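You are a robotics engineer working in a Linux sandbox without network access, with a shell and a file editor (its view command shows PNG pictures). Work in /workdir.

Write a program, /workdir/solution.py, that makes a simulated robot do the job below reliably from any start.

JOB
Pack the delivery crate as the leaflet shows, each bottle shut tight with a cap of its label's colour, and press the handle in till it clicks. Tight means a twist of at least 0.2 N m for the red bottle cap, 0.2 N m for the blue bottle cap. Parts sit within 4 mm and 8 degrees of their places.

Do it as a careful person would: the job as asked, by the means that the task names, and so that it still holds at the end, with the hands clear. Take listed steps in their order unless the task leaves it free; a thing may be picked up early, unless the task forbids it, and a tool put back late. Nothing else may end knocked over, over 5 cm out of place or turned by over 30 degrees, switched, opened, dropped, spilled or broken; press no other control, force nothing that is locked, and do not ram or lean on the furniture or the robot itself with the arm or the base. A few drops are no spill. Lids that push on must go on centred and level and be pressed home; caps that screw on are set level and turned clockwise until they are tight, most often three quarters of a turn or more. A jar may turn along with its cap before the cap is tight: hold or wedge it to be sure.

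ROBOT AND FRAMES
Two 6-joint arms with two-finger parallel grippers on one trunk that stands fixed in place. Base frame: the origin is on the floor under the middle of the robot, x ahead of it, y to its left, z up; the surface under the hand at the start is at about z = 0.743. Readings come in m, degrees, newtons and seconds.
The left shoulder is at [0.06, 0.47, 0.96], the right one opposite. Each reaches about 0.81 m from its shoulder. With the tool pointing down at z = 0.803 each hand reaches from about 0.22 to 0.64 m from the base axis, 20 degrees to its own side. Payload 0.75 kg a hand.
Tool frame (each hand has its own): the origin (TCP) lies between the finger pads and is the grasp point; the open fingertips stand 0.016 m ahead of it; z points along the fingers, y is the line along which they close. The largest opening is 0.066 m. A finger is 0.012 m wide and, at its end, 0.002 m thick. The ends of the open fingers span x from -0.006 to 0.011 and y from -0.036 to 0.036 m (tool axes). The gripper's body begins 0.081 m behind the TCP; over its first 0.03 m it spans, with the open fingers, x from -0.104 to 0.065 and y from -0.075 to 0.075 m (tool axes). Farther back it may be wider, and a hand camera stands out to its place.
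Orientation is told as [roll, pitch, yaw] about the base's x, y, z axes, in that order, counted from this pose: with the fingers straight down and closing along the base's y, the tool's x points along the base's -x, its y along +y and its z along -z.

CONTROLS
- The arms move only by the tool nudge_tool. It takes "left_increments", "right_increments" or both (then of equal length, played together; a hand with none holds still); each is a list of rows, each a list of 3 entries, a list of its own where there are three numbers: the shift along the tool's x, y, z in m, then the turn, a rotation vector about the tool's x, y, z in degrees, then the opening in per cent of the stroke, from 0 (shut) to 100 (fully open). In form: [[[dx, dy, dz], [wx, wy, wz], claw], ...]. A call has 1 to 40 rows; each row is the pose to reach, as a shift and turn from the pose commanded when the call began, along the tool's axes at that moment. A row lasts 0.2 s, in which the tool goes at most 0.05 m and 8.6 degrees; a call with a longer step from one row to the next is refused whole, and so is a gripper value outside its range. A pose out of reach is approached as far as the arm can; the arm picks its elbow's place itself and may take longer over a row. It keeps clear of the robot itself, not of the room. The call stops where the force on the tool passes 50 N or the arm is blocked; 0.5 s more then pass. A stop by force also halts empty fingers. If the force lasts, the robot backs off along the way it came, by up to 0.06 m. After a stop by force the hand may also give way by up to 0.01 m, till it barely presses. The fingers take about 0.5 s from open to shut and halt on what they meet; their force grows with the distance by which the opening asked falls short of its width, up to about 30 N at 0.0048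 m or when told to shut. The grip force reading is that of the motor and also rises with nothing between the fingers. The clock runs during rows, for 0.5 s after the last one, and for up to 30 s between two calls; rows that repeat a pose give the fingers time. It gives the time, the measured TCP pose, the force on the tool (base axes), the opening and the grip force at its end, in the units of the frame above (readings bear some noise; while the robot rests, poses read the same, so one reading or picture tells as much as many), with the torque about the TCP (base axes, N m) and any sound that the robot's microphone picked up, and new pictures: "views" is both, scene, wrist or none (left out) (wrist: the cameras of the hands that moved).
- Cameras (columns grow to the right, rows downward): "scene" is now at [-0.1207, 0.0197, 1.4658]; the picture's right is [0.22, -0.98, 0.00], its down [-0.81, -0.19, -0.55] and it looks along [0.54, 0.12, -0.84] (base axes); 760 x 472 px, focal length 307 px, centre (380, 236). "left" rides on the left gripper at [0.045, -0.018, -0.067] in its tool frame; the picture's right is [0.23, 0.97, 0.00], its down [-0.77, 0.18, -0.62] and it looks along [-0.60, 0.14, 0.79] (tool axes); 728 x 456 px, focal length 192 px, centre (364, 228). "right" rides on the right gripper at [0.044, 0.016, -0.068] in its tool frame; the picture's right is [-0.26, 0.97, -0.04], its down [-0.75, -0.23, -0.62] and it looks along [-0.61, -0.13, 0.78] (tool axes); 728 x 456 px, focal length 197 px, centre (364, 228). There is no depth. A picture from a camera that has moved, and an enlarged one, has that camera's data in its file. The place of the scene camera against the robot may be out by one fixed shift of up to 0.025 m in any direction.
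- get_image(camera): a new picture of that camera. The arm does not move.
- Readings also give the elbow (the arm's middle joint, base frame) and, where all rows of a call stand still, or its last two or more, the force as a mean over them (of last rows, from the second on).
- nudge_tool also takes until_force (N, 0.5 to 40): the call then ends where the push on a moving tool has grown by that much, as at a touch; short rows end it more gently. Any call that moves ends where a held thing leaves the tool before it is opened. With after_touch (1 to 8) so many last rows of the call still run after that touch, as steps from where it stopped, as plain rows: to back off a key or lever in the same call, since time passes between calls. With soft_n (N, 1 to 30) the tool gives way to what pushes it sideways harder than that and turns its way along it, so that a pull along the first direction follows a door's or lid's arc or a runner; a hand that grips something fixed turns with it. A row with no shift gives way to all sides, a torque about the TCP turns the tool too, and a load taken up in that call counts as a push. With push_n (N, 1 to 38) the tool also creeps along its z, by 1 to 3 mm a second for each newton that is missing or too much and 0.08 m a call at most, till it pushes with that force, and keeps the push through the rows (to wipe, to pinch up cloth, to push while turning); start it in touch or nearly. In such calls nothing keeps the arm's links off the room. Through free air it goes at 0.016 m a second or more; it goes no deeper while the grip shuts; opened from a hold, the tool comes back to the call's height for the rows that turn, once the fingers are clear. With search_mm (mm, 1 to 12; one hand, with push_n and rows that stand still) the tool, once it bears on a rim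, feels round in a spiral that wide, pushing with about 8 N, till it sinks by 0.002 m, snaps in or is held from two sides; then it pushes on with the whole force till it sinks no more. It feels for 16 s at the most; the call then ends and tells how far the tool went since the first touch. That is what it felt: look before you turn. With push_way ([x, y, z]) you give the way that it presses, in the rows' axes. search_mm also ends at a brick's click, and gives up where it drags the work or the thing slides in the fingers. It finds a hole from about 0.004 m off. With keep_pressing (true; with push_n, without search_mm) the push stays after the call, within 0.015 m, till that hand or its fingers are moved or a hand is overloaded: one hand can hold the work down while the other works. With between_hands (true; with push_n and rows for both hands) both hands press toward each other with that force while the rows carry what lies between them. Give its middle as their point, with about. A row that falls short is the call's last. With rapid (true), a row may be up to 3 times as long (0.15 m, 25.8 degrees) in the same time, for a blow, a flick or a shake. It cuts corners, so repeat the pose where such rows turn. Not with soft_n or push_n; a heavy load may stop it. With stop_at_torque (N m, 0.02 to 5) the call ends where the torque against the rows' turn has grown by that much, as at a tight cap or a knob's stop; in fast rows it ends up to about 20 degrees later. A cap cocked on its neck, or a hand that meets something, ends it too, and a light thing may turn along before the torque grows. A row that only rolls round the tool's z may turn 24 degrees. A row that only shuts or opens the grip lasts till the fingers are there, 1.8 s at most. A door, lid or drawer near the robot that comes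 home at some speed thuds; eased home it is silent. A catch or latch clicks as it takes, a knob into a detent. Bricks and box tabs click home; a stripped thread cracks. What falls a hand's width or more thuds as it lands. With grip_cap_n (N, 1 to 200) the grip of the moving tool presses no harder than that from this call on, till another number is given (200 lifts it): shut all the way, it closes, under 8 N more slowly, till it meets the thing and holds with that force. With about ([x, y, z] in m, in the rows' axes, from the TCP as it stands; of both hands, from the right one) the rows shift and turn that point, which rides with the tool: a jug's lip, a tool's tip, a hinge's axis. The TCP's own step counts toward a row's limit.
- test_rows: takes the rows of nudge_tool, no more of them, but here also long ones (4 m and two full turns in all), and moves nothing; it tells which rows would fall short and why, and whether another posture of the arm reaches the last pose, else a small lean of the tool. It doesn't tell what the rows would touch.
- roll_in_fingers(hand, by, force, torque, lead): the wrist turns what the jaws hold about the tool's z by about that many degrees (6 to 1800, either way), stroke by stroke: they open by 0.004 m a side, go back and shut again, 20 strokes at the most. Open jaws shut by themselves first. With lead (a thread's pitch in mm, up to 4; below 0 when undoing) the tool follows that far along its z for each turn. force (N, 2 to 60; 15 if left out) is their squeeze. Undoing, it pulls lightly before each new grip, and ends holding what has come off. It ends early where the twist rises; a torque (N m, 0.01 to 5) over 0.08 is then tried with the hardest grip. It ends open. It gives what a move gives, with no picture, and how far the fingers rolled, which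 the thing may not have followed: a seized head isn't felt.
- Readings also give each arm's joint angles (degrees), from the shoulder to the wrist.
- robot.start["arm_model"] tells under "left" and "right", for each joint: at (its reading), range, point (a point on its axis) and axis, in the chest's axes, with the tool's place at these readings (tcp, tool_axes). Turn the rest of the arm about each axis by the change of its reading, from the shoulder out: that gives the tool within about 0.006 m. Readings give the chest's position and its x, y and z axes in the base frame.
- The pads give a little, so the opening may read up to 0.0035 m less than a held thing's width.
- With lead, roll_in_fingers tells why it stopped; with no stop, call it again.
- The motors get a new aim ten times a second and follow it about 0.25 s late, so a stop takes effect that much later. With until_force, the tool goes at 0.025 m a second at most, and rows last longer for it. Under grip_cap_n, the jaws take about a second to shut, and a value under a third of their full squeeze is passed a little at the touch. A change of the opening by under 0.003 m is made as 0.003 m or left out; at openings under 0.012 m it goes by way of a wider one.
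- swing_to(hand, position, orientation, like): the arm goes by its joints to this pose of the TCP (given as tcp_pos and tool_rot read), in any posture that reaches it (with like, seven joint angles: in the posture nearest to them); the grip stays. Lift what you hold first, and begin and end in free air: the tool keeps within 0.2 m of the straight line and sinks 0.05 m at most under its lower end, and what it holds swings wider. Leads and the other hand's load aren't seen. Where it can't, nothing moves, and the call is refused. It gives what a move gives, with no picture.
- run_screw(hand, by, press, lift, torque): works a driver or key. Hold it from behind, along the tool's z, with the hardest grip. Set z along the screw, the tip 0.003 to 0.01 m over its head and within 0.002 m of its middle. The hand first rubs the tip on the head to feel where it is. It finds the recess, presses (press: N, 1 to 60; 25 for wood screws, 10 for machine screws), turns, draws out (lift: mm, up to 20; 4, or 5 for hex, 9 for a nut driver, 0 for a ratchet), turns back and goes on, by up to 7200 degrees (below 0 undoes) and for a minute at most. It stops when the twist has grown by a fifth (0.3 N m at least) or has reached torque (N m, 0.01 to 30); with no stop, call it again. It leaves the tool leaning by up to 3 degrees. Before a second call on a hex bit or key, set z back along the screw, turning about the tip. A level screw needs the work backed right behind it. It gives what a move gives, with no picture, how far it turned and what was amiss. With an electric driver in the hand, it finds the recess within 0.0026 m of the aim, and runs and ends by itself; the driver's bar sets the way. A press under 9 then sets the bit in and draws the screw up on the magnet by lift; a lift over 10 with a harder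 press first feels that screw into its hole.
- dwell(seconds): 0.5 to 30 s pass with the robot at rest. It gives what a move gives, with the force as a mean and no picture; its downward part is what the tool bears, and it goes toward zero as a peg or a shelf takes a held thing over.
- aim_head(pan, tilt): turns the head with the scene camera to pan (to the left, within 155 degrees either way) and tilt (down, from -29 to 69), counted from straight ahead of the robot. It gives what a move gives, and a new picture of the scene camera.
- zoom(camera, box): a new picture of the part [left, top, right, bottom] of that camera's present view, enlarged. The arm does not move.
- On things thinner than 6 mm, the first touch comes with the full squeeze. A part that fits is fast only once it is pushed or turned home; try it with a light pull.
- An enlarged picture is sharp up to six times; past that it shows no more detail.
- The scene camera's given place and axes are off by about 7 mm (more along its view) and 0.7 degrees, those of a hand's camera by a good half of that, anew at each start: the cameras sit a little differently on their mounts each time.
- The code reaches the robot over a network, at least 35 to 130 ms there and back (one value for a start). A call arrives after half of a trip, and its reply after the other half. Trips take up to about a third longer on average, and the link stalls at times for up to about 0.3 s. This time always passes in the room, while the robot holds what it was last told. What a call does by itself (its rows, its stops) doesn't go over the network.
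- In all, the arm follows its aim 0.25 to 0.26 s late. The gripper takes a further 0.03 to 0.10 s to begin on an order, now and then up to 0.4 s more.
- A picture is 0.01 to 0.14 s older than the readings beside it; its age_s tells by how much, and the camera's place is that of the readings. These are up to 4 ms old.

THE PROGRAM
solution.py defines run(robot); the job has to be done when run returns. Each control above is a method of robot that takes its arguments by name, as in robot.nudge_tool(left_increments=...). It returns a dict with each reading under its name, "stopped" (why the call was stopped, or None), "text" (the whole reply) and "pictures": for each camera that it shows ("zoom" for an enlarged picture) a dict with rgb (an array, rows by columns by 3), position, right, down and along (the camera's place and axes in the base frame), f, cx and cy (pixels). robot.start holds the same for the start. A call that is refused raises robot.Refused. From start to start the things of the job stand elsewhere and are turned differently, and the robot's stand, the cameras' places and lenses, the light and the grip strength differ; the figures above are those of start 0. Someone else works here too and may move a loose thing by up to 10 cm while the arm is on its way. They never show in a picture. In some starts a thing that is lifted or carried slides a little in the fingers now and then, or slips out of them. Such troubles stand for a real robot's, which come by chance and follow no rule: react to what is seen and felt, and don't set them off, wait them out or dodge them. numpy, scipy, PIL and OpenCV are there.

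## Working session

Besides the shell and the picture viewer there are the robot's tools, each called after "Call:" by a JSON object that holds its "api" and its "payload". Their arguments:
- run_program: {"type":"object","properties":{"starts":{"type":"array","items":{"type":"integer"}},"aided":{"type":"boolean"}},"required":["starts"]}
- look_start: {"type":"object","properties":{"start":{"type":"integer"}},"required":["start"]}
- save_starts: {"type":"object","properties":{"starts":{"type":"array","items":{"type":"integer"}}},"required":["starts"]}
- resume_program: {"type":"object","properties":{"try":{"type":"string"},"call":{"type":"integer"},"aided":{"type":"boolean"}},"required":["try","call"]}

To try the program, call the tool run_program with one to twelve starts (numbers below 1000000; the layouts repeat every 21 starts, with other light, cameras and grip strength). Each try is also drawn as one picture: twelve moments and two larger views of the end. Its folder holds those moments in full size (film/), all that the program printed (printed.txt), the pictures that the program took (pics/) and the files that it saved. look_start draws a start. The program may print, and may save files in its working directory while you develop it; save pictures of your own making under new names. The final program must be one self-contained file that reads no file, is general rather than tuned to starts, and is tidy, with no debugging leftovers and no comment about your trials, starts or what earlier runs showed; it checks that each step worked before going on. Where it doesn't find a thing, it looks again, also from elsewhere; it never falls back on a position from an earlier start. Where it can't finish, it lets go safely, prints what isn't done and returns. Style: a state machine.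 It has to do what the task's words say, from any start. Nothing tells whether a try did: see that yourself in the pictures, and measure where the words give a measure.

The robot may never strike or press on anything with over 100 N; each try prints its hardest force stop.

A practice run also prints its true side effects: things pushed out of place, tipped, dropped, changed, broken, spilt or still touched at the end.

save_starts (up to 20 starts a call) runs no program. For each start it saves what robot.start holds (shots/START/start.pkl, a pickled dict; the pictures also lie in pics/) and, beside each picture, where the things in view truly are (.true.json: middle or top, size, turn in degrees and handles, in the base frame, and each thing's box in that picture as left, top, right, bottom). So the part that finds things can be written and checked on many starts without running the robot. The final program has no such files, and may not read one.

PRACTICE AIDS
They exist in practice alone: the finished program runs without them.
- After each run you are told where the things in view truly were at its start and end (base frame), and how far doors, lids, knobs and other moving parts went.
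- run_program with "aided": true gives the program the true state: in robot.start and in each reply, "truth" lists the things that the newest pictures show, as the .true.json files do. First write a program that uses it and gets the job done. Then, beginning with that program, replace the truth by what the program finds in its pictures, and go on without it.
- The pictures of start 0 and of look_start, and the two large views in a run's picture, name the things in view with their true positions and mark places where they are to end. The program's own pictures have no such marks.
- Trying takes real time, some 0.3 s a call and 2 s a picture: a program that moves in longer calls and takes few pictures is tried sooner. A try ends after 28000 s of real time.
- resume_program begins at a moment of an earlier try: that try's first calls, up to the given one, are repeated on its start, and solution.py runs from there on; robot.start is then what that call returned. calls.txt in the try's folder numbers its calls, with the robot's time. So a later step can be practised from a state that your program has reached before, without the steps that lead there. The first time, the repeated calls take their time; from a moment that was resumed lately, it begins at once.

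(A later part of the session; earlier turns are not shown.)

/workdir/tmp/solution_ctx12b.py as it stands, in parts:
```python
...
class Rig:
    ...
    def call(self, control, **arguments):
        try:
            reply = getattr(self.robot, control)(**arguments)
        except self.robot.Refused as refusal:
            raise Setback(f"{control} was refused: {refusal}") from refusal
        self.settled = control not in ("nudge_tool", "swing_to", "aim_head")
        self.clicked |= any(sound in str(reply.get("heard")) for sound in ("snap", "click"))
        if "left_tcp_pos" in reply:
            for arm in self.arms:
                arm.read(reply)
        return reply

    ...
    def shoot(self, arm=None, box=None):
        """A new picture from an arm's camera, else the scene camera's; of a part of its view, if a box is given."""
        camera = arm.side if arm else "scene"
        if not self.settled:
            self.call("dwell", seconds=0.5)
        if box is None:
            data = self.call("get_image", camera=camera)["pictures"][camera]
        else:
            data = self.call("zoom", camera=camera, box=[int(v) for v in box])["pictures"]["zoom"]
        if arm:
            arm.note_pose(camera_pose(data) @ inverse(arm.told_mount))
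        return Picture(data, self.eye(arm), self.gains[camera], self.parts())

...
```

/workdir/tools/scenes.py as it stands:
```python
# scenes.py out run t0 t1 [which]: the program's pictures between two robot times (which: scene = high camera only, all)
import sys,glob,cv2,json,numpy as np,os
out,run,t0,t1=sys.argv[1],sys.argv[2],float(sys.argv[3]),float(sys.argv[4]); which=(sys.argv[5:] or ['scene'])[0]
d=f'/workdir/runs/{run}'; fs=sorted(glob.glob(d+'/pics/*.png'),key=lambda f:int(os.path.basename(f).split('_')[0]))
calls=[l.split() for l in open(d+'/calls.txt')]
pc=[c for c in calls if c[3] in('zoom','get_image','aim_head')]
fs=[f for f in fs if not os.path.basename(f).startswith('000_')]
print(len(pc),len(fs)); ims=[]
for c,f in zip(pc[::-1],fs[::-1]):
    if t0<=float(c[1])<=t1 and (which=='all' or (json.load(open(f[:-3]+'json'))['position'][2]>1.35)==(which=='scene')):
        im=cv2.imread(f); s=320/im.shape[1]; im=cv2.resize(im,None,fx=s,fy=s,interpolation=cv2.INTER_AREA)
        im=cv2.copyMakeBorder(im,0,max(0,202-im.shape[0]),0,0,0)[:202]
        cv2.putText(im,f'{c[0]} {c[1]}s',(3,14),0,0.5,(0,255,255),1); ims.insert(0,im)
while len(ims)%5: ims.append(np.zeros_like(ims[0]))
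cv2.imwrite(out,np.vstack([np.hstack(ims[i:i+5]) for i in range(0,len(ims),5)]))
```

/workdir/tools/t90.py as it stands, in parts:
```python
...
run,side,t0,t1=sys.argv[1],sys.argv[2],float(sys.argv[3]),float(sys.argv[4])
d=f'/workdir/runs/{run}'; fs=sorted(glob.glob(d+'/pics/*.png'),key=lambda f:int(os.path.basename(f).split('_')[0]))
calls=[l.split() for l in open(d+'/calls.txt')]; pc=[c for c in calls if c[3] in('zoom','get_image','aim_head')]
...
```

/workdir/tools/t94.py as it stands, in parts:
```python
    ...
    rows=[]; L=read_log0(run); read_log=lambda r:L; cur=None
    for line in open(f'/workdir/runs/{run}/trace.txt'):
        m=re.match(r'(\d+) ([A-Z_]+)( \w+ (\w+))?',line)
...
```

View /workdir/tmp/s2.jpg

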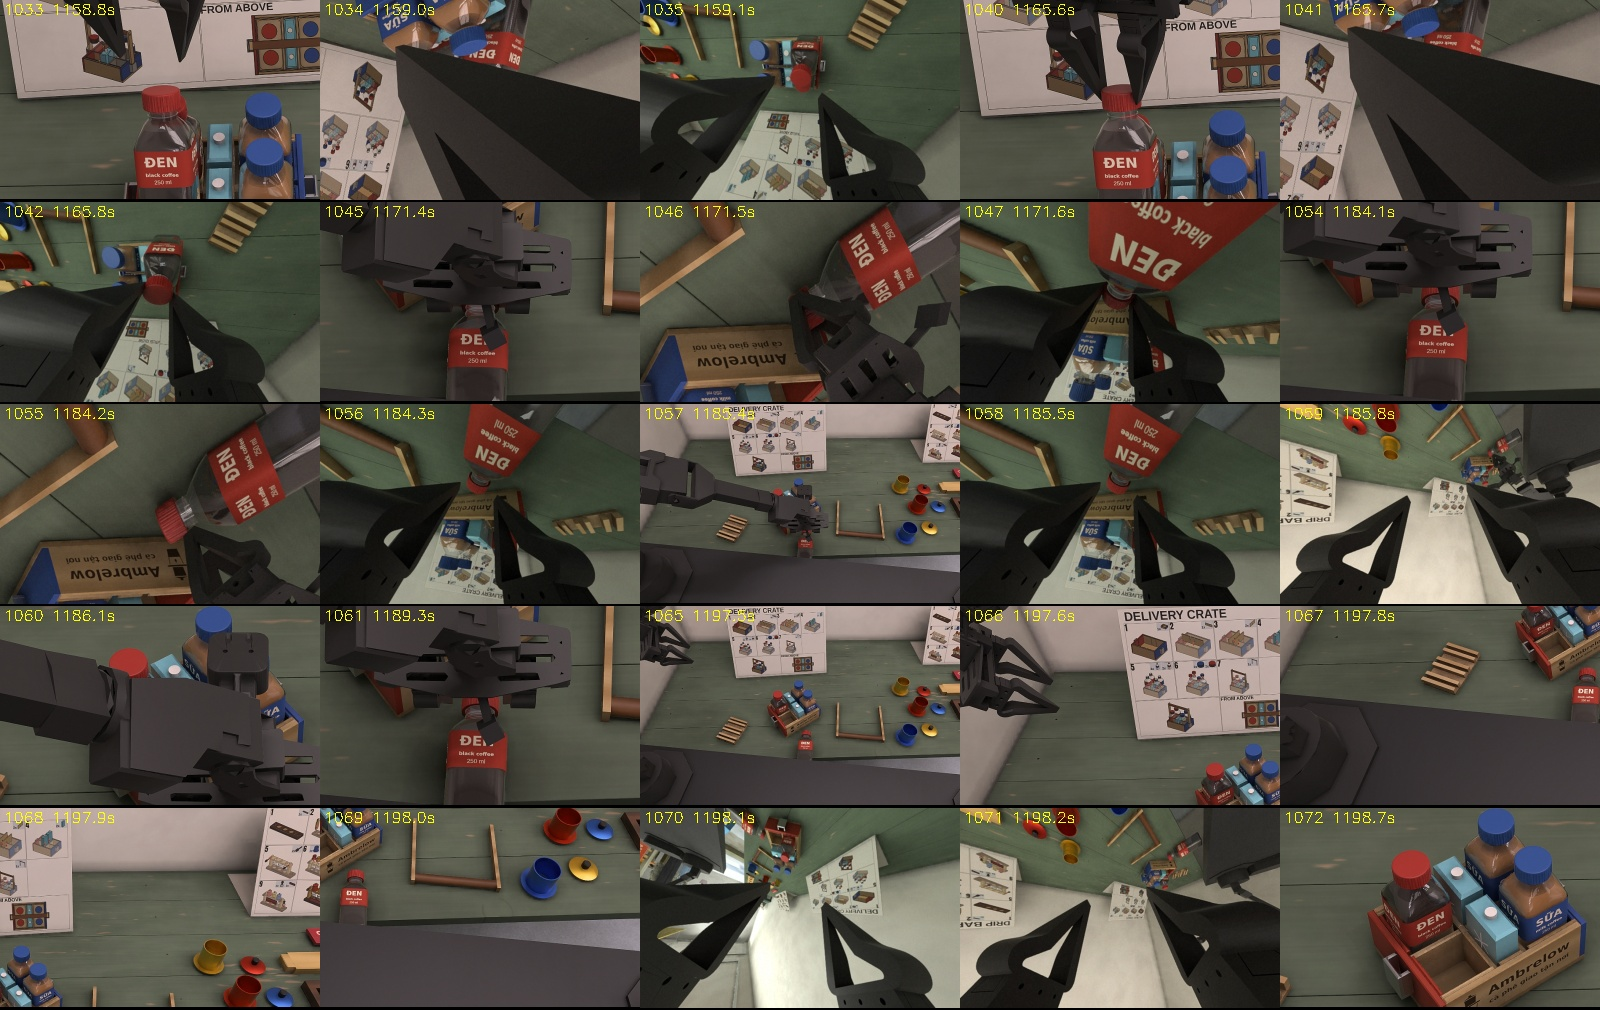

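```bash
cd /workdir && awk '$1>=895 && $1<=1002 {printf "%s:%s:%s ", $1,$2,substr($4,1,1)}' runs/065_start8416/calls.txt | tr ' ' '\n' | grep -v ':z' | tr '\n' ' '
```

```text
895:1018.3:d 898:1018.6:g 899:1025.5:n 900:1026.5:n 901:1027.7:n 902:1028.8:n 903:1029.8:n 904:1030.8:n 905:1031.8:n 906:1032.8:n 907:1033.7:n 908:1034.7:n 909:1035.7:n 910:1036.7:n 911:1037.7:n 912:1038.7:n 913:1039.7:n 914:1040.7:n 915:1041.5:n 916:1042.3:n 917:1043.2:n 918:1044.3:d 921:1044.5:g 922:1046.9:n 923:1048.0:d 926:1048.2:g 927:1050.7:n 928:1051.9:n 929:1053.0:d 932:1053.3:g 933:1060.0:n 934:1060.8:n 935:1062.0:n 936:1062.8:n 937:1063.6:n 938:1064.5:n 939:1065.6:d 942:1065.8:g 943:1068.0:n 944:1069.1:d 947:1069.4:g 948:1071.8:n 949:1073.9:n 950:1075.0:d 953:1075.2:g 954:1077.8:n 955:1078.9:d 957:1079.0:g 958:1079.4:g 959:1081.2:s 960:1085.3:n 961:1086.4:d 964:1086.7:g 965:1089.3:n 966:1090.7:n 967:1091.9:n 968:1093.0:d 971:1093.3:g 972:1097.0:n 973:1098.1:d 976:1098.4:g 977:1101.0:n 978:1102.2:n 979:1104.2:n 980:1105.2:d 983:1105.5:g 984:1107.9:n 985:1109.1:n 986:1110.1:n 987:1111.2:d 990:1111.5:g 991:1113.9:n 992:1115.1:n 993:1116.7:n 994:1117.8:d 997:1118.1:g 998:1121.3:n 999:1122.5:n 1000:1125.3:n 1001:1126.5:n 1002:1127.6:d 
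```

```bash
cd /workdir && python3 tools/scenes.py tmp/s3.jpg 065_start8416 1092 1135 all
```

```text
562 562
```

View /workdir/tmp/s3.jpg

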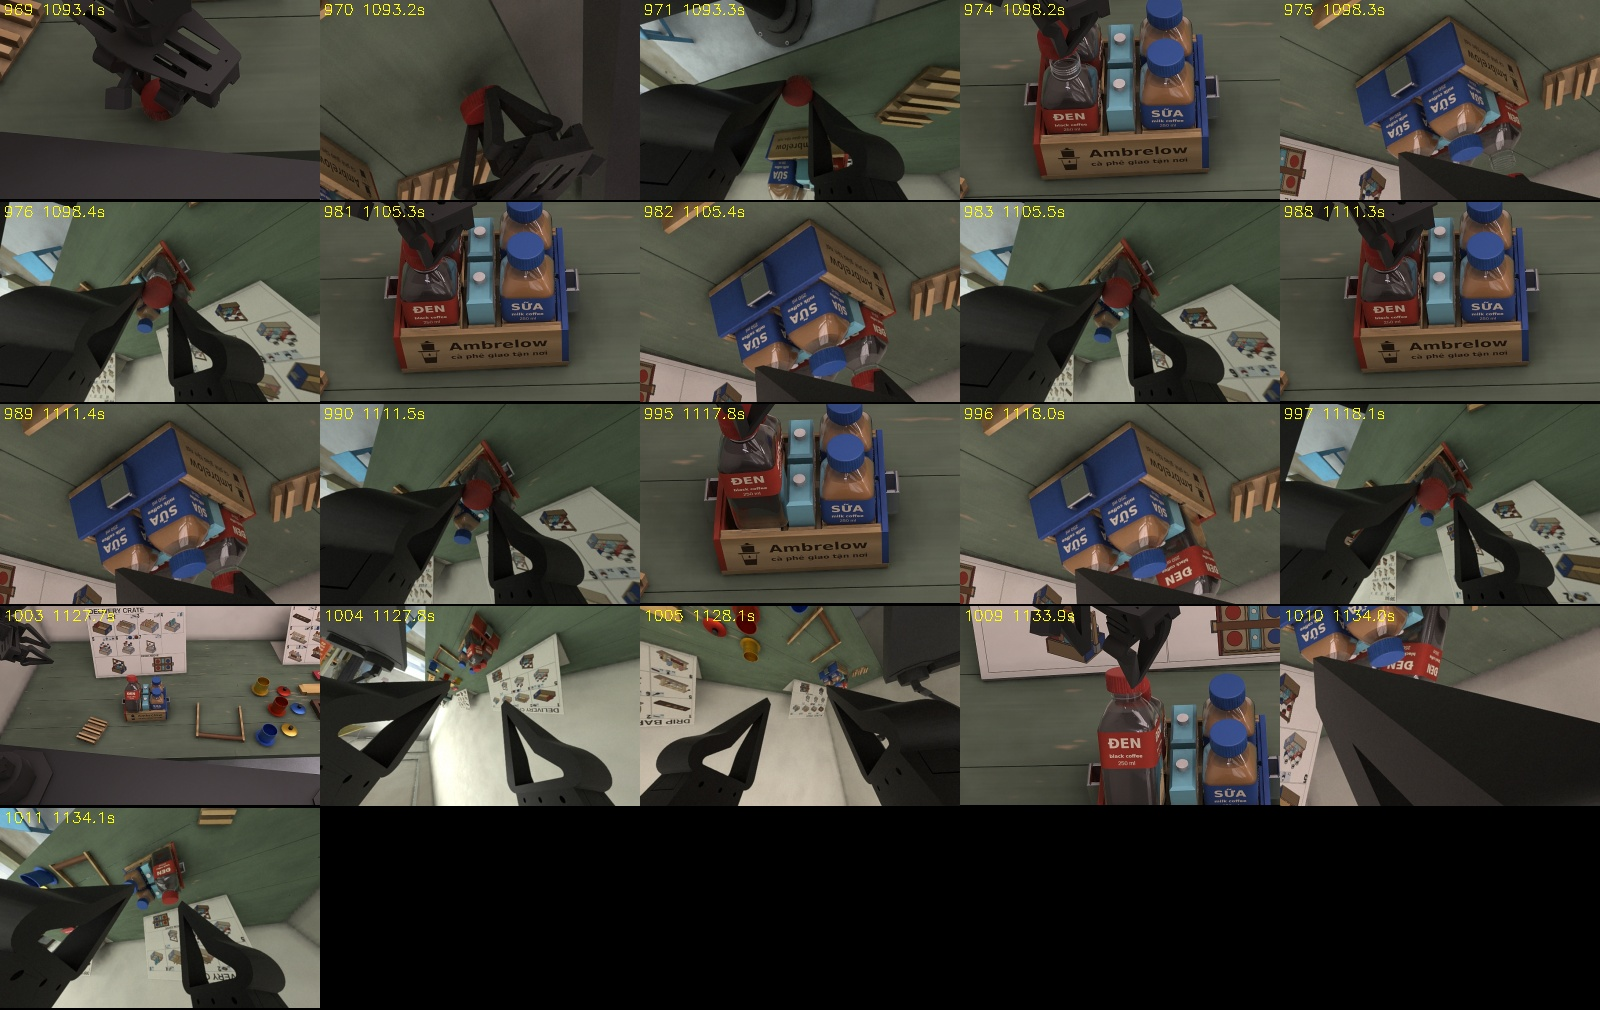

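```bash
cd /workdir && cat > tools/pic.py <<'E'
# pic.py out run call... : full pictures of these calls side by side (unaided runs); call:l,t,r,b crops
import sys,glob,cv2,numpy as np,os
out,run=sys.argv[1:3]; d=f'/workdir/runs/{run}'
fs=sorted(glob.glob(d+'/pics/*.png'),key=lambda f:int(os.path.basename(f).split('_')[0])); fs=[f for f in fs if not os.path.basename(f).startswith('000_')]
pc=[l.split()[0] for l in open(d+'/calls.txt') if l.split()[3] in('zoom','get_image','aim_head')]; m=dict(zip(pc[::-1],fs[::-1])); ims=[]
for a in sys.argv[3:]:
    n,_,box=a.partition(':'); im=cv2.imread(m[n]); print(n,m[n])
    if box: l,t,r,b=map(int,box.split(',')); im=im[t:b,l:r]
    s=440/im.shape[0]; im=cv2.resize(im,None,fx=s,fy=s,interpolation=cv2.INTER_CUBIC); im=cv2.copyMakeBorder(im,0,0,0,max(0,700-im.shape[1]),0)[:,:700]
    im=(255*(im/255.)**.7).astype(np.uint8); cv2.putText(im,n,(3,16),0,0.6,(0,255,255),1); ims.append(im)
if len(ims)%2: ims.append(ims[0]*0)
cv2.imwrite(out,np.vstack([np.hstack(ims[i:i+2]) for i in range(0,len(ims),2)]))
E
python3 tools/pic.py tmp/s4.jpg 065_start8416 990:220,100,520,290 997:220,100,520,290 988 995; ls exp; cat exp/e24.py | head -30; cat exp/rec.py | head -60
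```

```text
990 /workdir/runs/065_start8416/pics/1043_left.png
997 /workdir/runs/065_start8416/pics/1050_left.png
988 /workdir/runs/065_start8416/pics/1041_zoom.png
995 /workdir/runs/065_start8416/pics/1048_zoom.png
base.py
e1.py
e10.py
e11.py
e12.py
e13.py
e14.py
e15.py
e16.py
e17.py
e18.py
e19.py
e2.py
e20.py
e21.py
e22.py
e23.py
e24.py
e3.py
e4.py
e5.py
e6.py
e7.py
e8.py
e9.py
rec.py
trace.py
def run(robot):
    R=Rec(robot); job=Job(R); a=job.rig.right
    for arm in job.rig.arms: arm.follow(arm.sweep(arm.q,arm.home))
    home=a.commanded; print('home',a.hand.T[:3,3]*1000)
    try: a.send([shifted(home,Z*.42),home])
    except Setback as e: print('setback',e)
    print(R.last['text'].split('\n')[-3:],R.last['stopped'],a.hand.T[:3,3]*1000,a.q/DEG,a.posture)
    a.set_jaws(STROKE); print('after resync',a.hand.T[:3,3]*1000)
    a.glide(backed_off(a.hand.T,0.02),speed=0.05); print('backed off',a.hand.T[:3,3]*1000)
    a.follow(a.sweep(a.q,a.home)); print('home again',a.hand.T[:3,3]*1000,a.at_home)
    a.commanded=shifted(a.commanded,-Z*.06)
    try: a.glide(shifted(a.hand.T,Z*.01))
    except Setback as e: print('setback',e)
    a.follow(a.sweep(a.q,a.home)); print('home again',a.hand.T[:3,3]*1000,a.at_home)

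# ---- dev harness: records calls, saves/restores state
import pickle, time, sys, types, io, os
np.set_printoptions(suppress=True,linewidth=200,precision=2)
def _slim(r):
    r=dict(r)
    if r.get('pictures'): r['pictures']={k:{**v,'rgb':cv2.imencode('.png',v['rgb'],[cv2.IMWRITE_PNG_COMPRESSION,1])[1]} for k,v in r['pictures'].items()}
    return r
class Rec:
    def __init__(s,robot):
        s.r=robot; s.start=robot.start; s.Refused=robot.Refused; s.n=0; s.f=open('log.pkl','wb'); s.truth=robot.start.get('truth'); s.last=robot.start; s.t0=time.time()
        pickle.dump(('start',{},_slim(robot.start)),s.f)
    def __getattr__(s,n):
        def f(**k):
            try: r=getattr(s.r,n)(**k)
            except s.Refused as e:
                pickle.dump((n,k,{'refused':str(e)}),s.f); s.f.flush(); s.n+=1; raise
            s.n+=1
            if r.get('truth'): s.truth=r['truth']
            if 'time' in r: s.last=r
            pickle.dump((n,k,_slim(r)),s.f); s.f.flush(); return r
        return f
def _named():
    d={}
    for k,v in list(globals().items()):
        if isinstance(v,type) and v.__module__==Frame.__module__ or isinstance(v,Shape) and k.isupper(): d[k]=v
        elif isinstance(v,dict) and k.isupper(): d.update({f'{k}[{a}]':b for a,b in v.items() if isinstance(b,Shape)})
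    return d
def save_state(obj,name):
    ids={id(v):k for k,v in _named().items()}
    class P(pickle.Pickler):
        def persistent_id(s,o): return 'ROBOT' if type(o).__name__ in('Rec','Replay') else ids.get(id(o))
    with open(name,'wb') as f: P(f).dump(obj)
def load_state(name,robot=None):
    d=_named(); d['ROBOT']=robot
    class U(pickle.Unpickler):
        def persistent_load(s,k): return d[k]
    o=U(open(name,'rb')).load()
    if isinstance(o,tuple) and hasattr(o[0],'place'): o[0].place.__dict__.setdefault('last_seen',{}); o[0].place.__dict__.setdefault('random',np.random.default_rng(0))
    if isinstance(o,tuple) and hasattr(o[0],'rig'): [a.__dict__.setdefault('press',0.0) for a in o[0].rig.arms]
    if isinstance(o,tuple) and hasattr(o[0],'rig'): o[0].__dict__.setdefault('skid',np.zeros(3)); o[0].__dict__.setdefault('origin',None)
    return o
def extra(r): return [l for l in r['text'].split('\n') if l and not l.startswith(('left','right','chest','head','time'))]
UN=np.r_[[MM]*3,[DEG]*3]
def shots(name,w,pics,bodies=None):
    sheet([overlay(p,bodies or w.things,w.things) for p in pics],len(pics),name+'.png')
def rel(b,T): return step_to(np.eye(4),inverse(T)@b.pose)/UN
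```

View /workdir/tmp/s4.jpg

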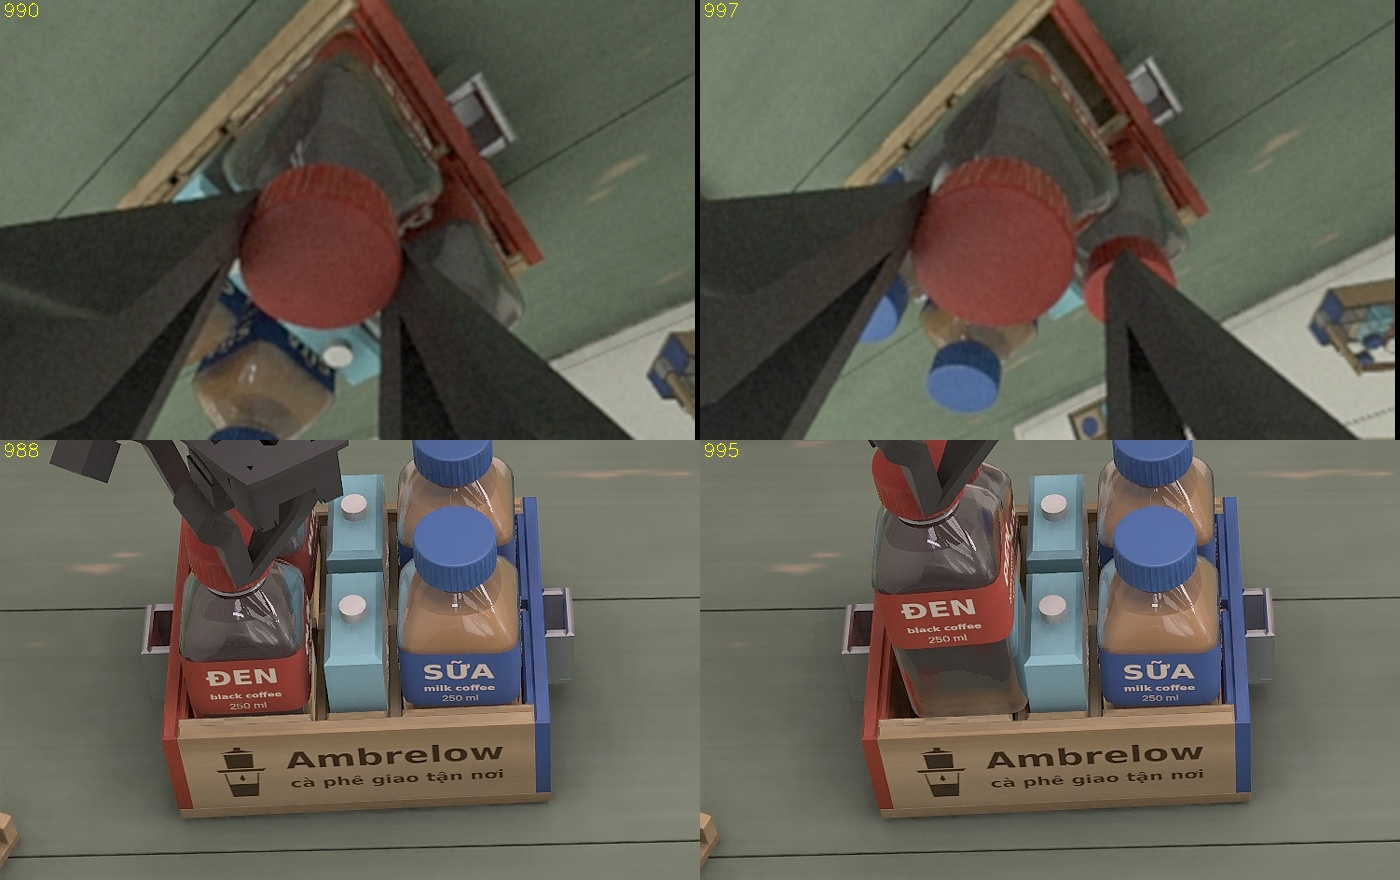

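```bash
cd /workdir; cat exp/trace.py; cat exp/e11.py; cat exp/e22.py; cat exp/e20.py | head -30; cat tools/dev.py | head -50
```

```text
# ---- dev tracing: writes trace.txt, overlays and state pickles
import re, resource, traceback
def T_(*a): print(re.sub(r'-?\b0\.0\b','0',re.sub(r'\[ ','[',re.sub(r'(?<=\S) +',' ',' '.join(map(str,(_R.n,*a)))))),file=_TR,flush=True)
def short(b): return ''.join(x[0] for x in b.shape.name.upper().split())
STATES='survey plan search approach grasp bring set_down enter sink release tighten press recover inspect report'.split()
_KEEP={}
def _wrap(cls,name,make):
    o=_KEEP.setdefault((cls,name),cls.__dict__[name]); f=make(o)
    if not isinstance(f,property): f.__name__=name
    setattr(cls,name,f)
class Halt(BaseException): pass
def instrument(R,job,pics=True,out='trace.txt',stop=lambda job,name:False,save=True):
    global _R,_TR; _R=R; _TR=open(out,'w') if out else sys.stdout
    np.set_printoptions(precision=1,floatmode='fixed'); last=[]
    def off(): return rel(job.carry.thing,job.carry.goal.pose) if job.carry else np.ones(6)*999
    def err(w,t):
        B=true_bodies(R.last.get('truth') or [],w.crate.scale); c=[b for b in B if b.shape is CRATE]; m=[b for b in B if b.shape is t.shape and norm(b.middle-t.middle)<.03]
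        if not(c and m): return ''
        b=min(m,key=lambda b:norm(b.middle-t.middle)); d=((t.middle-w.crate.middle)-(np.array(b.centre)-c[0].middle))/MM
        return 'ERR %s'%d.round().astype(int) if abs(d).max()>2.2+2*(t.shape in (HANDLE,ICE_PACK)) else 'ok'
    def look(o):
        def f(*a): last[:]=o(*a); return list(last)
        return f
    def sight(o):
        def f(w,arm,t,sp,*hosts):
            before={b:b.T for b in (t,*hosts)}; r=o(w,arm,t,sp,*hosts); tr=step_to(np.eye(4),arm.trim)[:3]/MM
            T_(' fit %.2f'%r,err(w,t),*['%s%s'%(short(b),d if b is t else d[[0,1,5]]) for b in before if abs(d:=step_to(np.eye(4),inverse(before[b])@b.T)/UN).max()>.9],*['trim',tr]*int(abs(tr).max()>2),('off %s'%off()) if job.carry and job.carry.thing is t and norm(off()[:3])<100 else '')
            if pics: cv2.imwrite('a%d.jpg'%R.n,np.hstack([overlay(p,w.things,w.things)[:456] for p in last]),[cv2.IMWRITE_JPEG_QUALITY,92])
            last.clear(); return r
        return f
    def follow(o):
        def f(a,path,*b,**k):
            r=o(a,path,*b,**k); e=step_to(a.tool(path[-1]),a.hand.T)/UN; near=a.load and norm(off()[:3])<100
            if abs(e).max()>3.5 or near or abs(a.force).max()>12: T_(' move',*(['off',off()] if near else ['err',e]),'F',a.force.round().astype(int),'w %.1f'%(a.width/MM))
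            return r
        return f
    def set_jaws(o):
        def f(a,w):
            r=o(a,w)
            if not w: T_(' shut %.1f'%(a.width/MM))
            return r
        return f
    def twist(o):
        def f(a): v=o.fget(a); print('%.0f'%(v*100),end=' ',file=_TR); return v
        return property(f)
    def call(o):
        def f(s,c,**k):
            r=o(s,c,**k)
            if r.get('heard') or r.get('stopped'): T_(' !!',r.get('heard') or '',r.get('stopped') or '')
            return r
        return f
    def stock(o):
        def f(w,*a):
            b={t:t.middle for t in w.things}; o(w,*a)
            for t in b:
                if t not in w.things: T_(' !! gone',short(t),(b[t]/MM).round())
                elif norm(t.middle-b[t])>3*MM: T_(' !! shifted',short(t),(t.middle-b[t])/MM)
            for t in w.things:
                if t not in b: T_(' !! found',short(t),(t.middle/MM).round(),'lean %.0f'%(lean_of(t.pose)/DEG),err(w,t))
        return f
    def state(o):
        def f(j):
            name=o.__name__; c=j.carry
            if save: save_state((j,name),'s%d.pkl'%R.n) if not os.path.exists('s%d.pkl'%R.n) else 0
            if stop(j,name): raise Halt
            T_(name.upper(),*([c.grip.arm.side,short(c.thing),'cost %.1f open %.0f'%(c.cost,c.grip.opening/MM),'tilt %.0f %.0f'%(180-lean_of(c.thing.pose@c.grip.T)/DEG,180-lean_of(c.goal.pose@c.grip.T)/DEG),j.seat.at if j.depth else 'air' if c.onward else 'table'] if name=='approach' else []))
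            try: return o(j)
            except Setback as e: T_(' !! SETBACK',e); raise
            except Exception as e: T_(' !! ERROR',e); print(traceback.format_exc(),file=_TR); raise
        return f
    def stroke(o):
        def f(p,cap): r=o(p,cap); T_(' stroke',r[0].side,'tilt %.0f'%(180-lean_of(r[1])/DEG),r[2]); return r
        return f
    for cls,name,make in [(Workplace,'look',look),(Workplace,'sight',sight),(Workplace,'take_stock',stock),(Workplace,'search',stock),(Arm,'follow',follow),(Arm,'set_jaws',set_jaws),(Arm,'twist',twist),(Rig,'call',call),(Planner,'stroke',stroke)]+[(Job,n,state) for n in STATES]: _wrap(cls,name,make)
def drive(R,job,state='survey'):
    try: job.run(getattr(job,state))
    except Halt: pass
    except Exception: T_('!! CRASH',traceback.format_exc()); raise
    finally:
        u=resource.getrusage(0); T_('!! end %.0fs cpu %.0fs %.0f MB'%(time.time()-R.t0,u.ru_utime+u.ru_stime,u.ru_maxrss/1024),'undone',sum(not s.done for s in job.seats))
def resume(robot,run,n,**k):
    R=Rec(robot); R.n=n; job,name=load_state(f'/workdir/runs/{run}/s{n}.pkl',R); instrument(R,job,**k); return R,job,name
def tr(R,name,near=None):
    c=[x for x in R.last.get('truth') or [] if name in x['name']]
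    if near is not None and c: c=[min(c,key=lambda x:norm(np.subtract(x['centre'],near)))]
    return [(x['centre'],x['yaw'],x['tilt']) for x in c]
def run(robot):
    R=Rec(robot); job=Job(R); instrument(R,job,pics=False); drive(R,job)
def run(robot):
    R=Rec(robot); job=Job(R); instrument(R,job,pics=False,stop=lambda j,name:all(s.done for s in j.steps[2]) or R.n>480); drive(R,job)
CASES=[('050_start4208',358)]
def run(robot):
    def miss(c):
        j,_=load_state('/workdir/runs/%s/s%d.pkl'%c); return sum(abs(a.q-joints_for(a.shoulder,a.pose_in(robot.start))).max() for a in j.rig.arms)
    R,job,name=resume(robot,*min(CASES,key=miss),pics=False,stop=lambda j,n:n=='plan' and sum(s.done for s in j.seats)>done)
    done=sum(s.done for s in job.seats); drive(R,job,name)
import sys,pickle,os,time,json
sys.path.insert(0,'/workdir/tools')
for _m in open('/workdir/src/ORDER').read().split():
    exec(compile(open(f'/workdir/src/{_m}.py').read(),f'src/{_m}.py','exec'))
np.set_printoptions(suppress=True,linewidth=200,precision=2)
exec(open('/workdir/tools/common.py').read())
exec(open('/workdir/exp/rec.py').read())
def read_log(run):
    f=open(f'/workdir/runs/{run}/log.pkl','rb'); L=[]
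    while True:
        try: L.append(pickle.load(f))
        except (EOFError,pickle.UnpicklingError): return L
def fat(r):
    r=dict(r)
    if r.get('pictures'): r['pictures']={k:{**v,'rgb':cv2.imdecode(v['rgb'],1)} for k,v in r['pictures'].items()}
    return r
class Diverged(BaseException): pass
class Replay:
    class Refused(Exception): pass
    def __init__(s,run,n=0): s.L=read_log(run); s.n=n; s.start=s.last=fat(s.L[0][2]); s.truth=s.start.get('truth'); s.t0=time.time()
    def __getattr__(s,n):
        def f(**k):
            s.n+=1
            if s.n>=len(s.L) or s.L[s.n][0]!=n: raise Diverged((s.n,n))
            r=fat(s.L[s.n][2])
            if 'refused' in r: raise s.Refused(r['refused'])
            if r.get('truth'): s.truth=r['truth']
            if 'time' in r: s.last=r
            return r
        return f
exec(open('/workdir/exp/trace.py').read())
def replay(run,n,first=None):
    import glob
    first=min(int(os.path.basename(f)[1:-4]) for f in glob.glob(f'/workdir/runs/{run}/s[0-9]*.pkl')) if first is None else first
    R=Replay(run,n-first); job,name=load_state(f'/workdir/runs/{run}/s{n}.pkl',R); return R,job,getattr(job,name)
```

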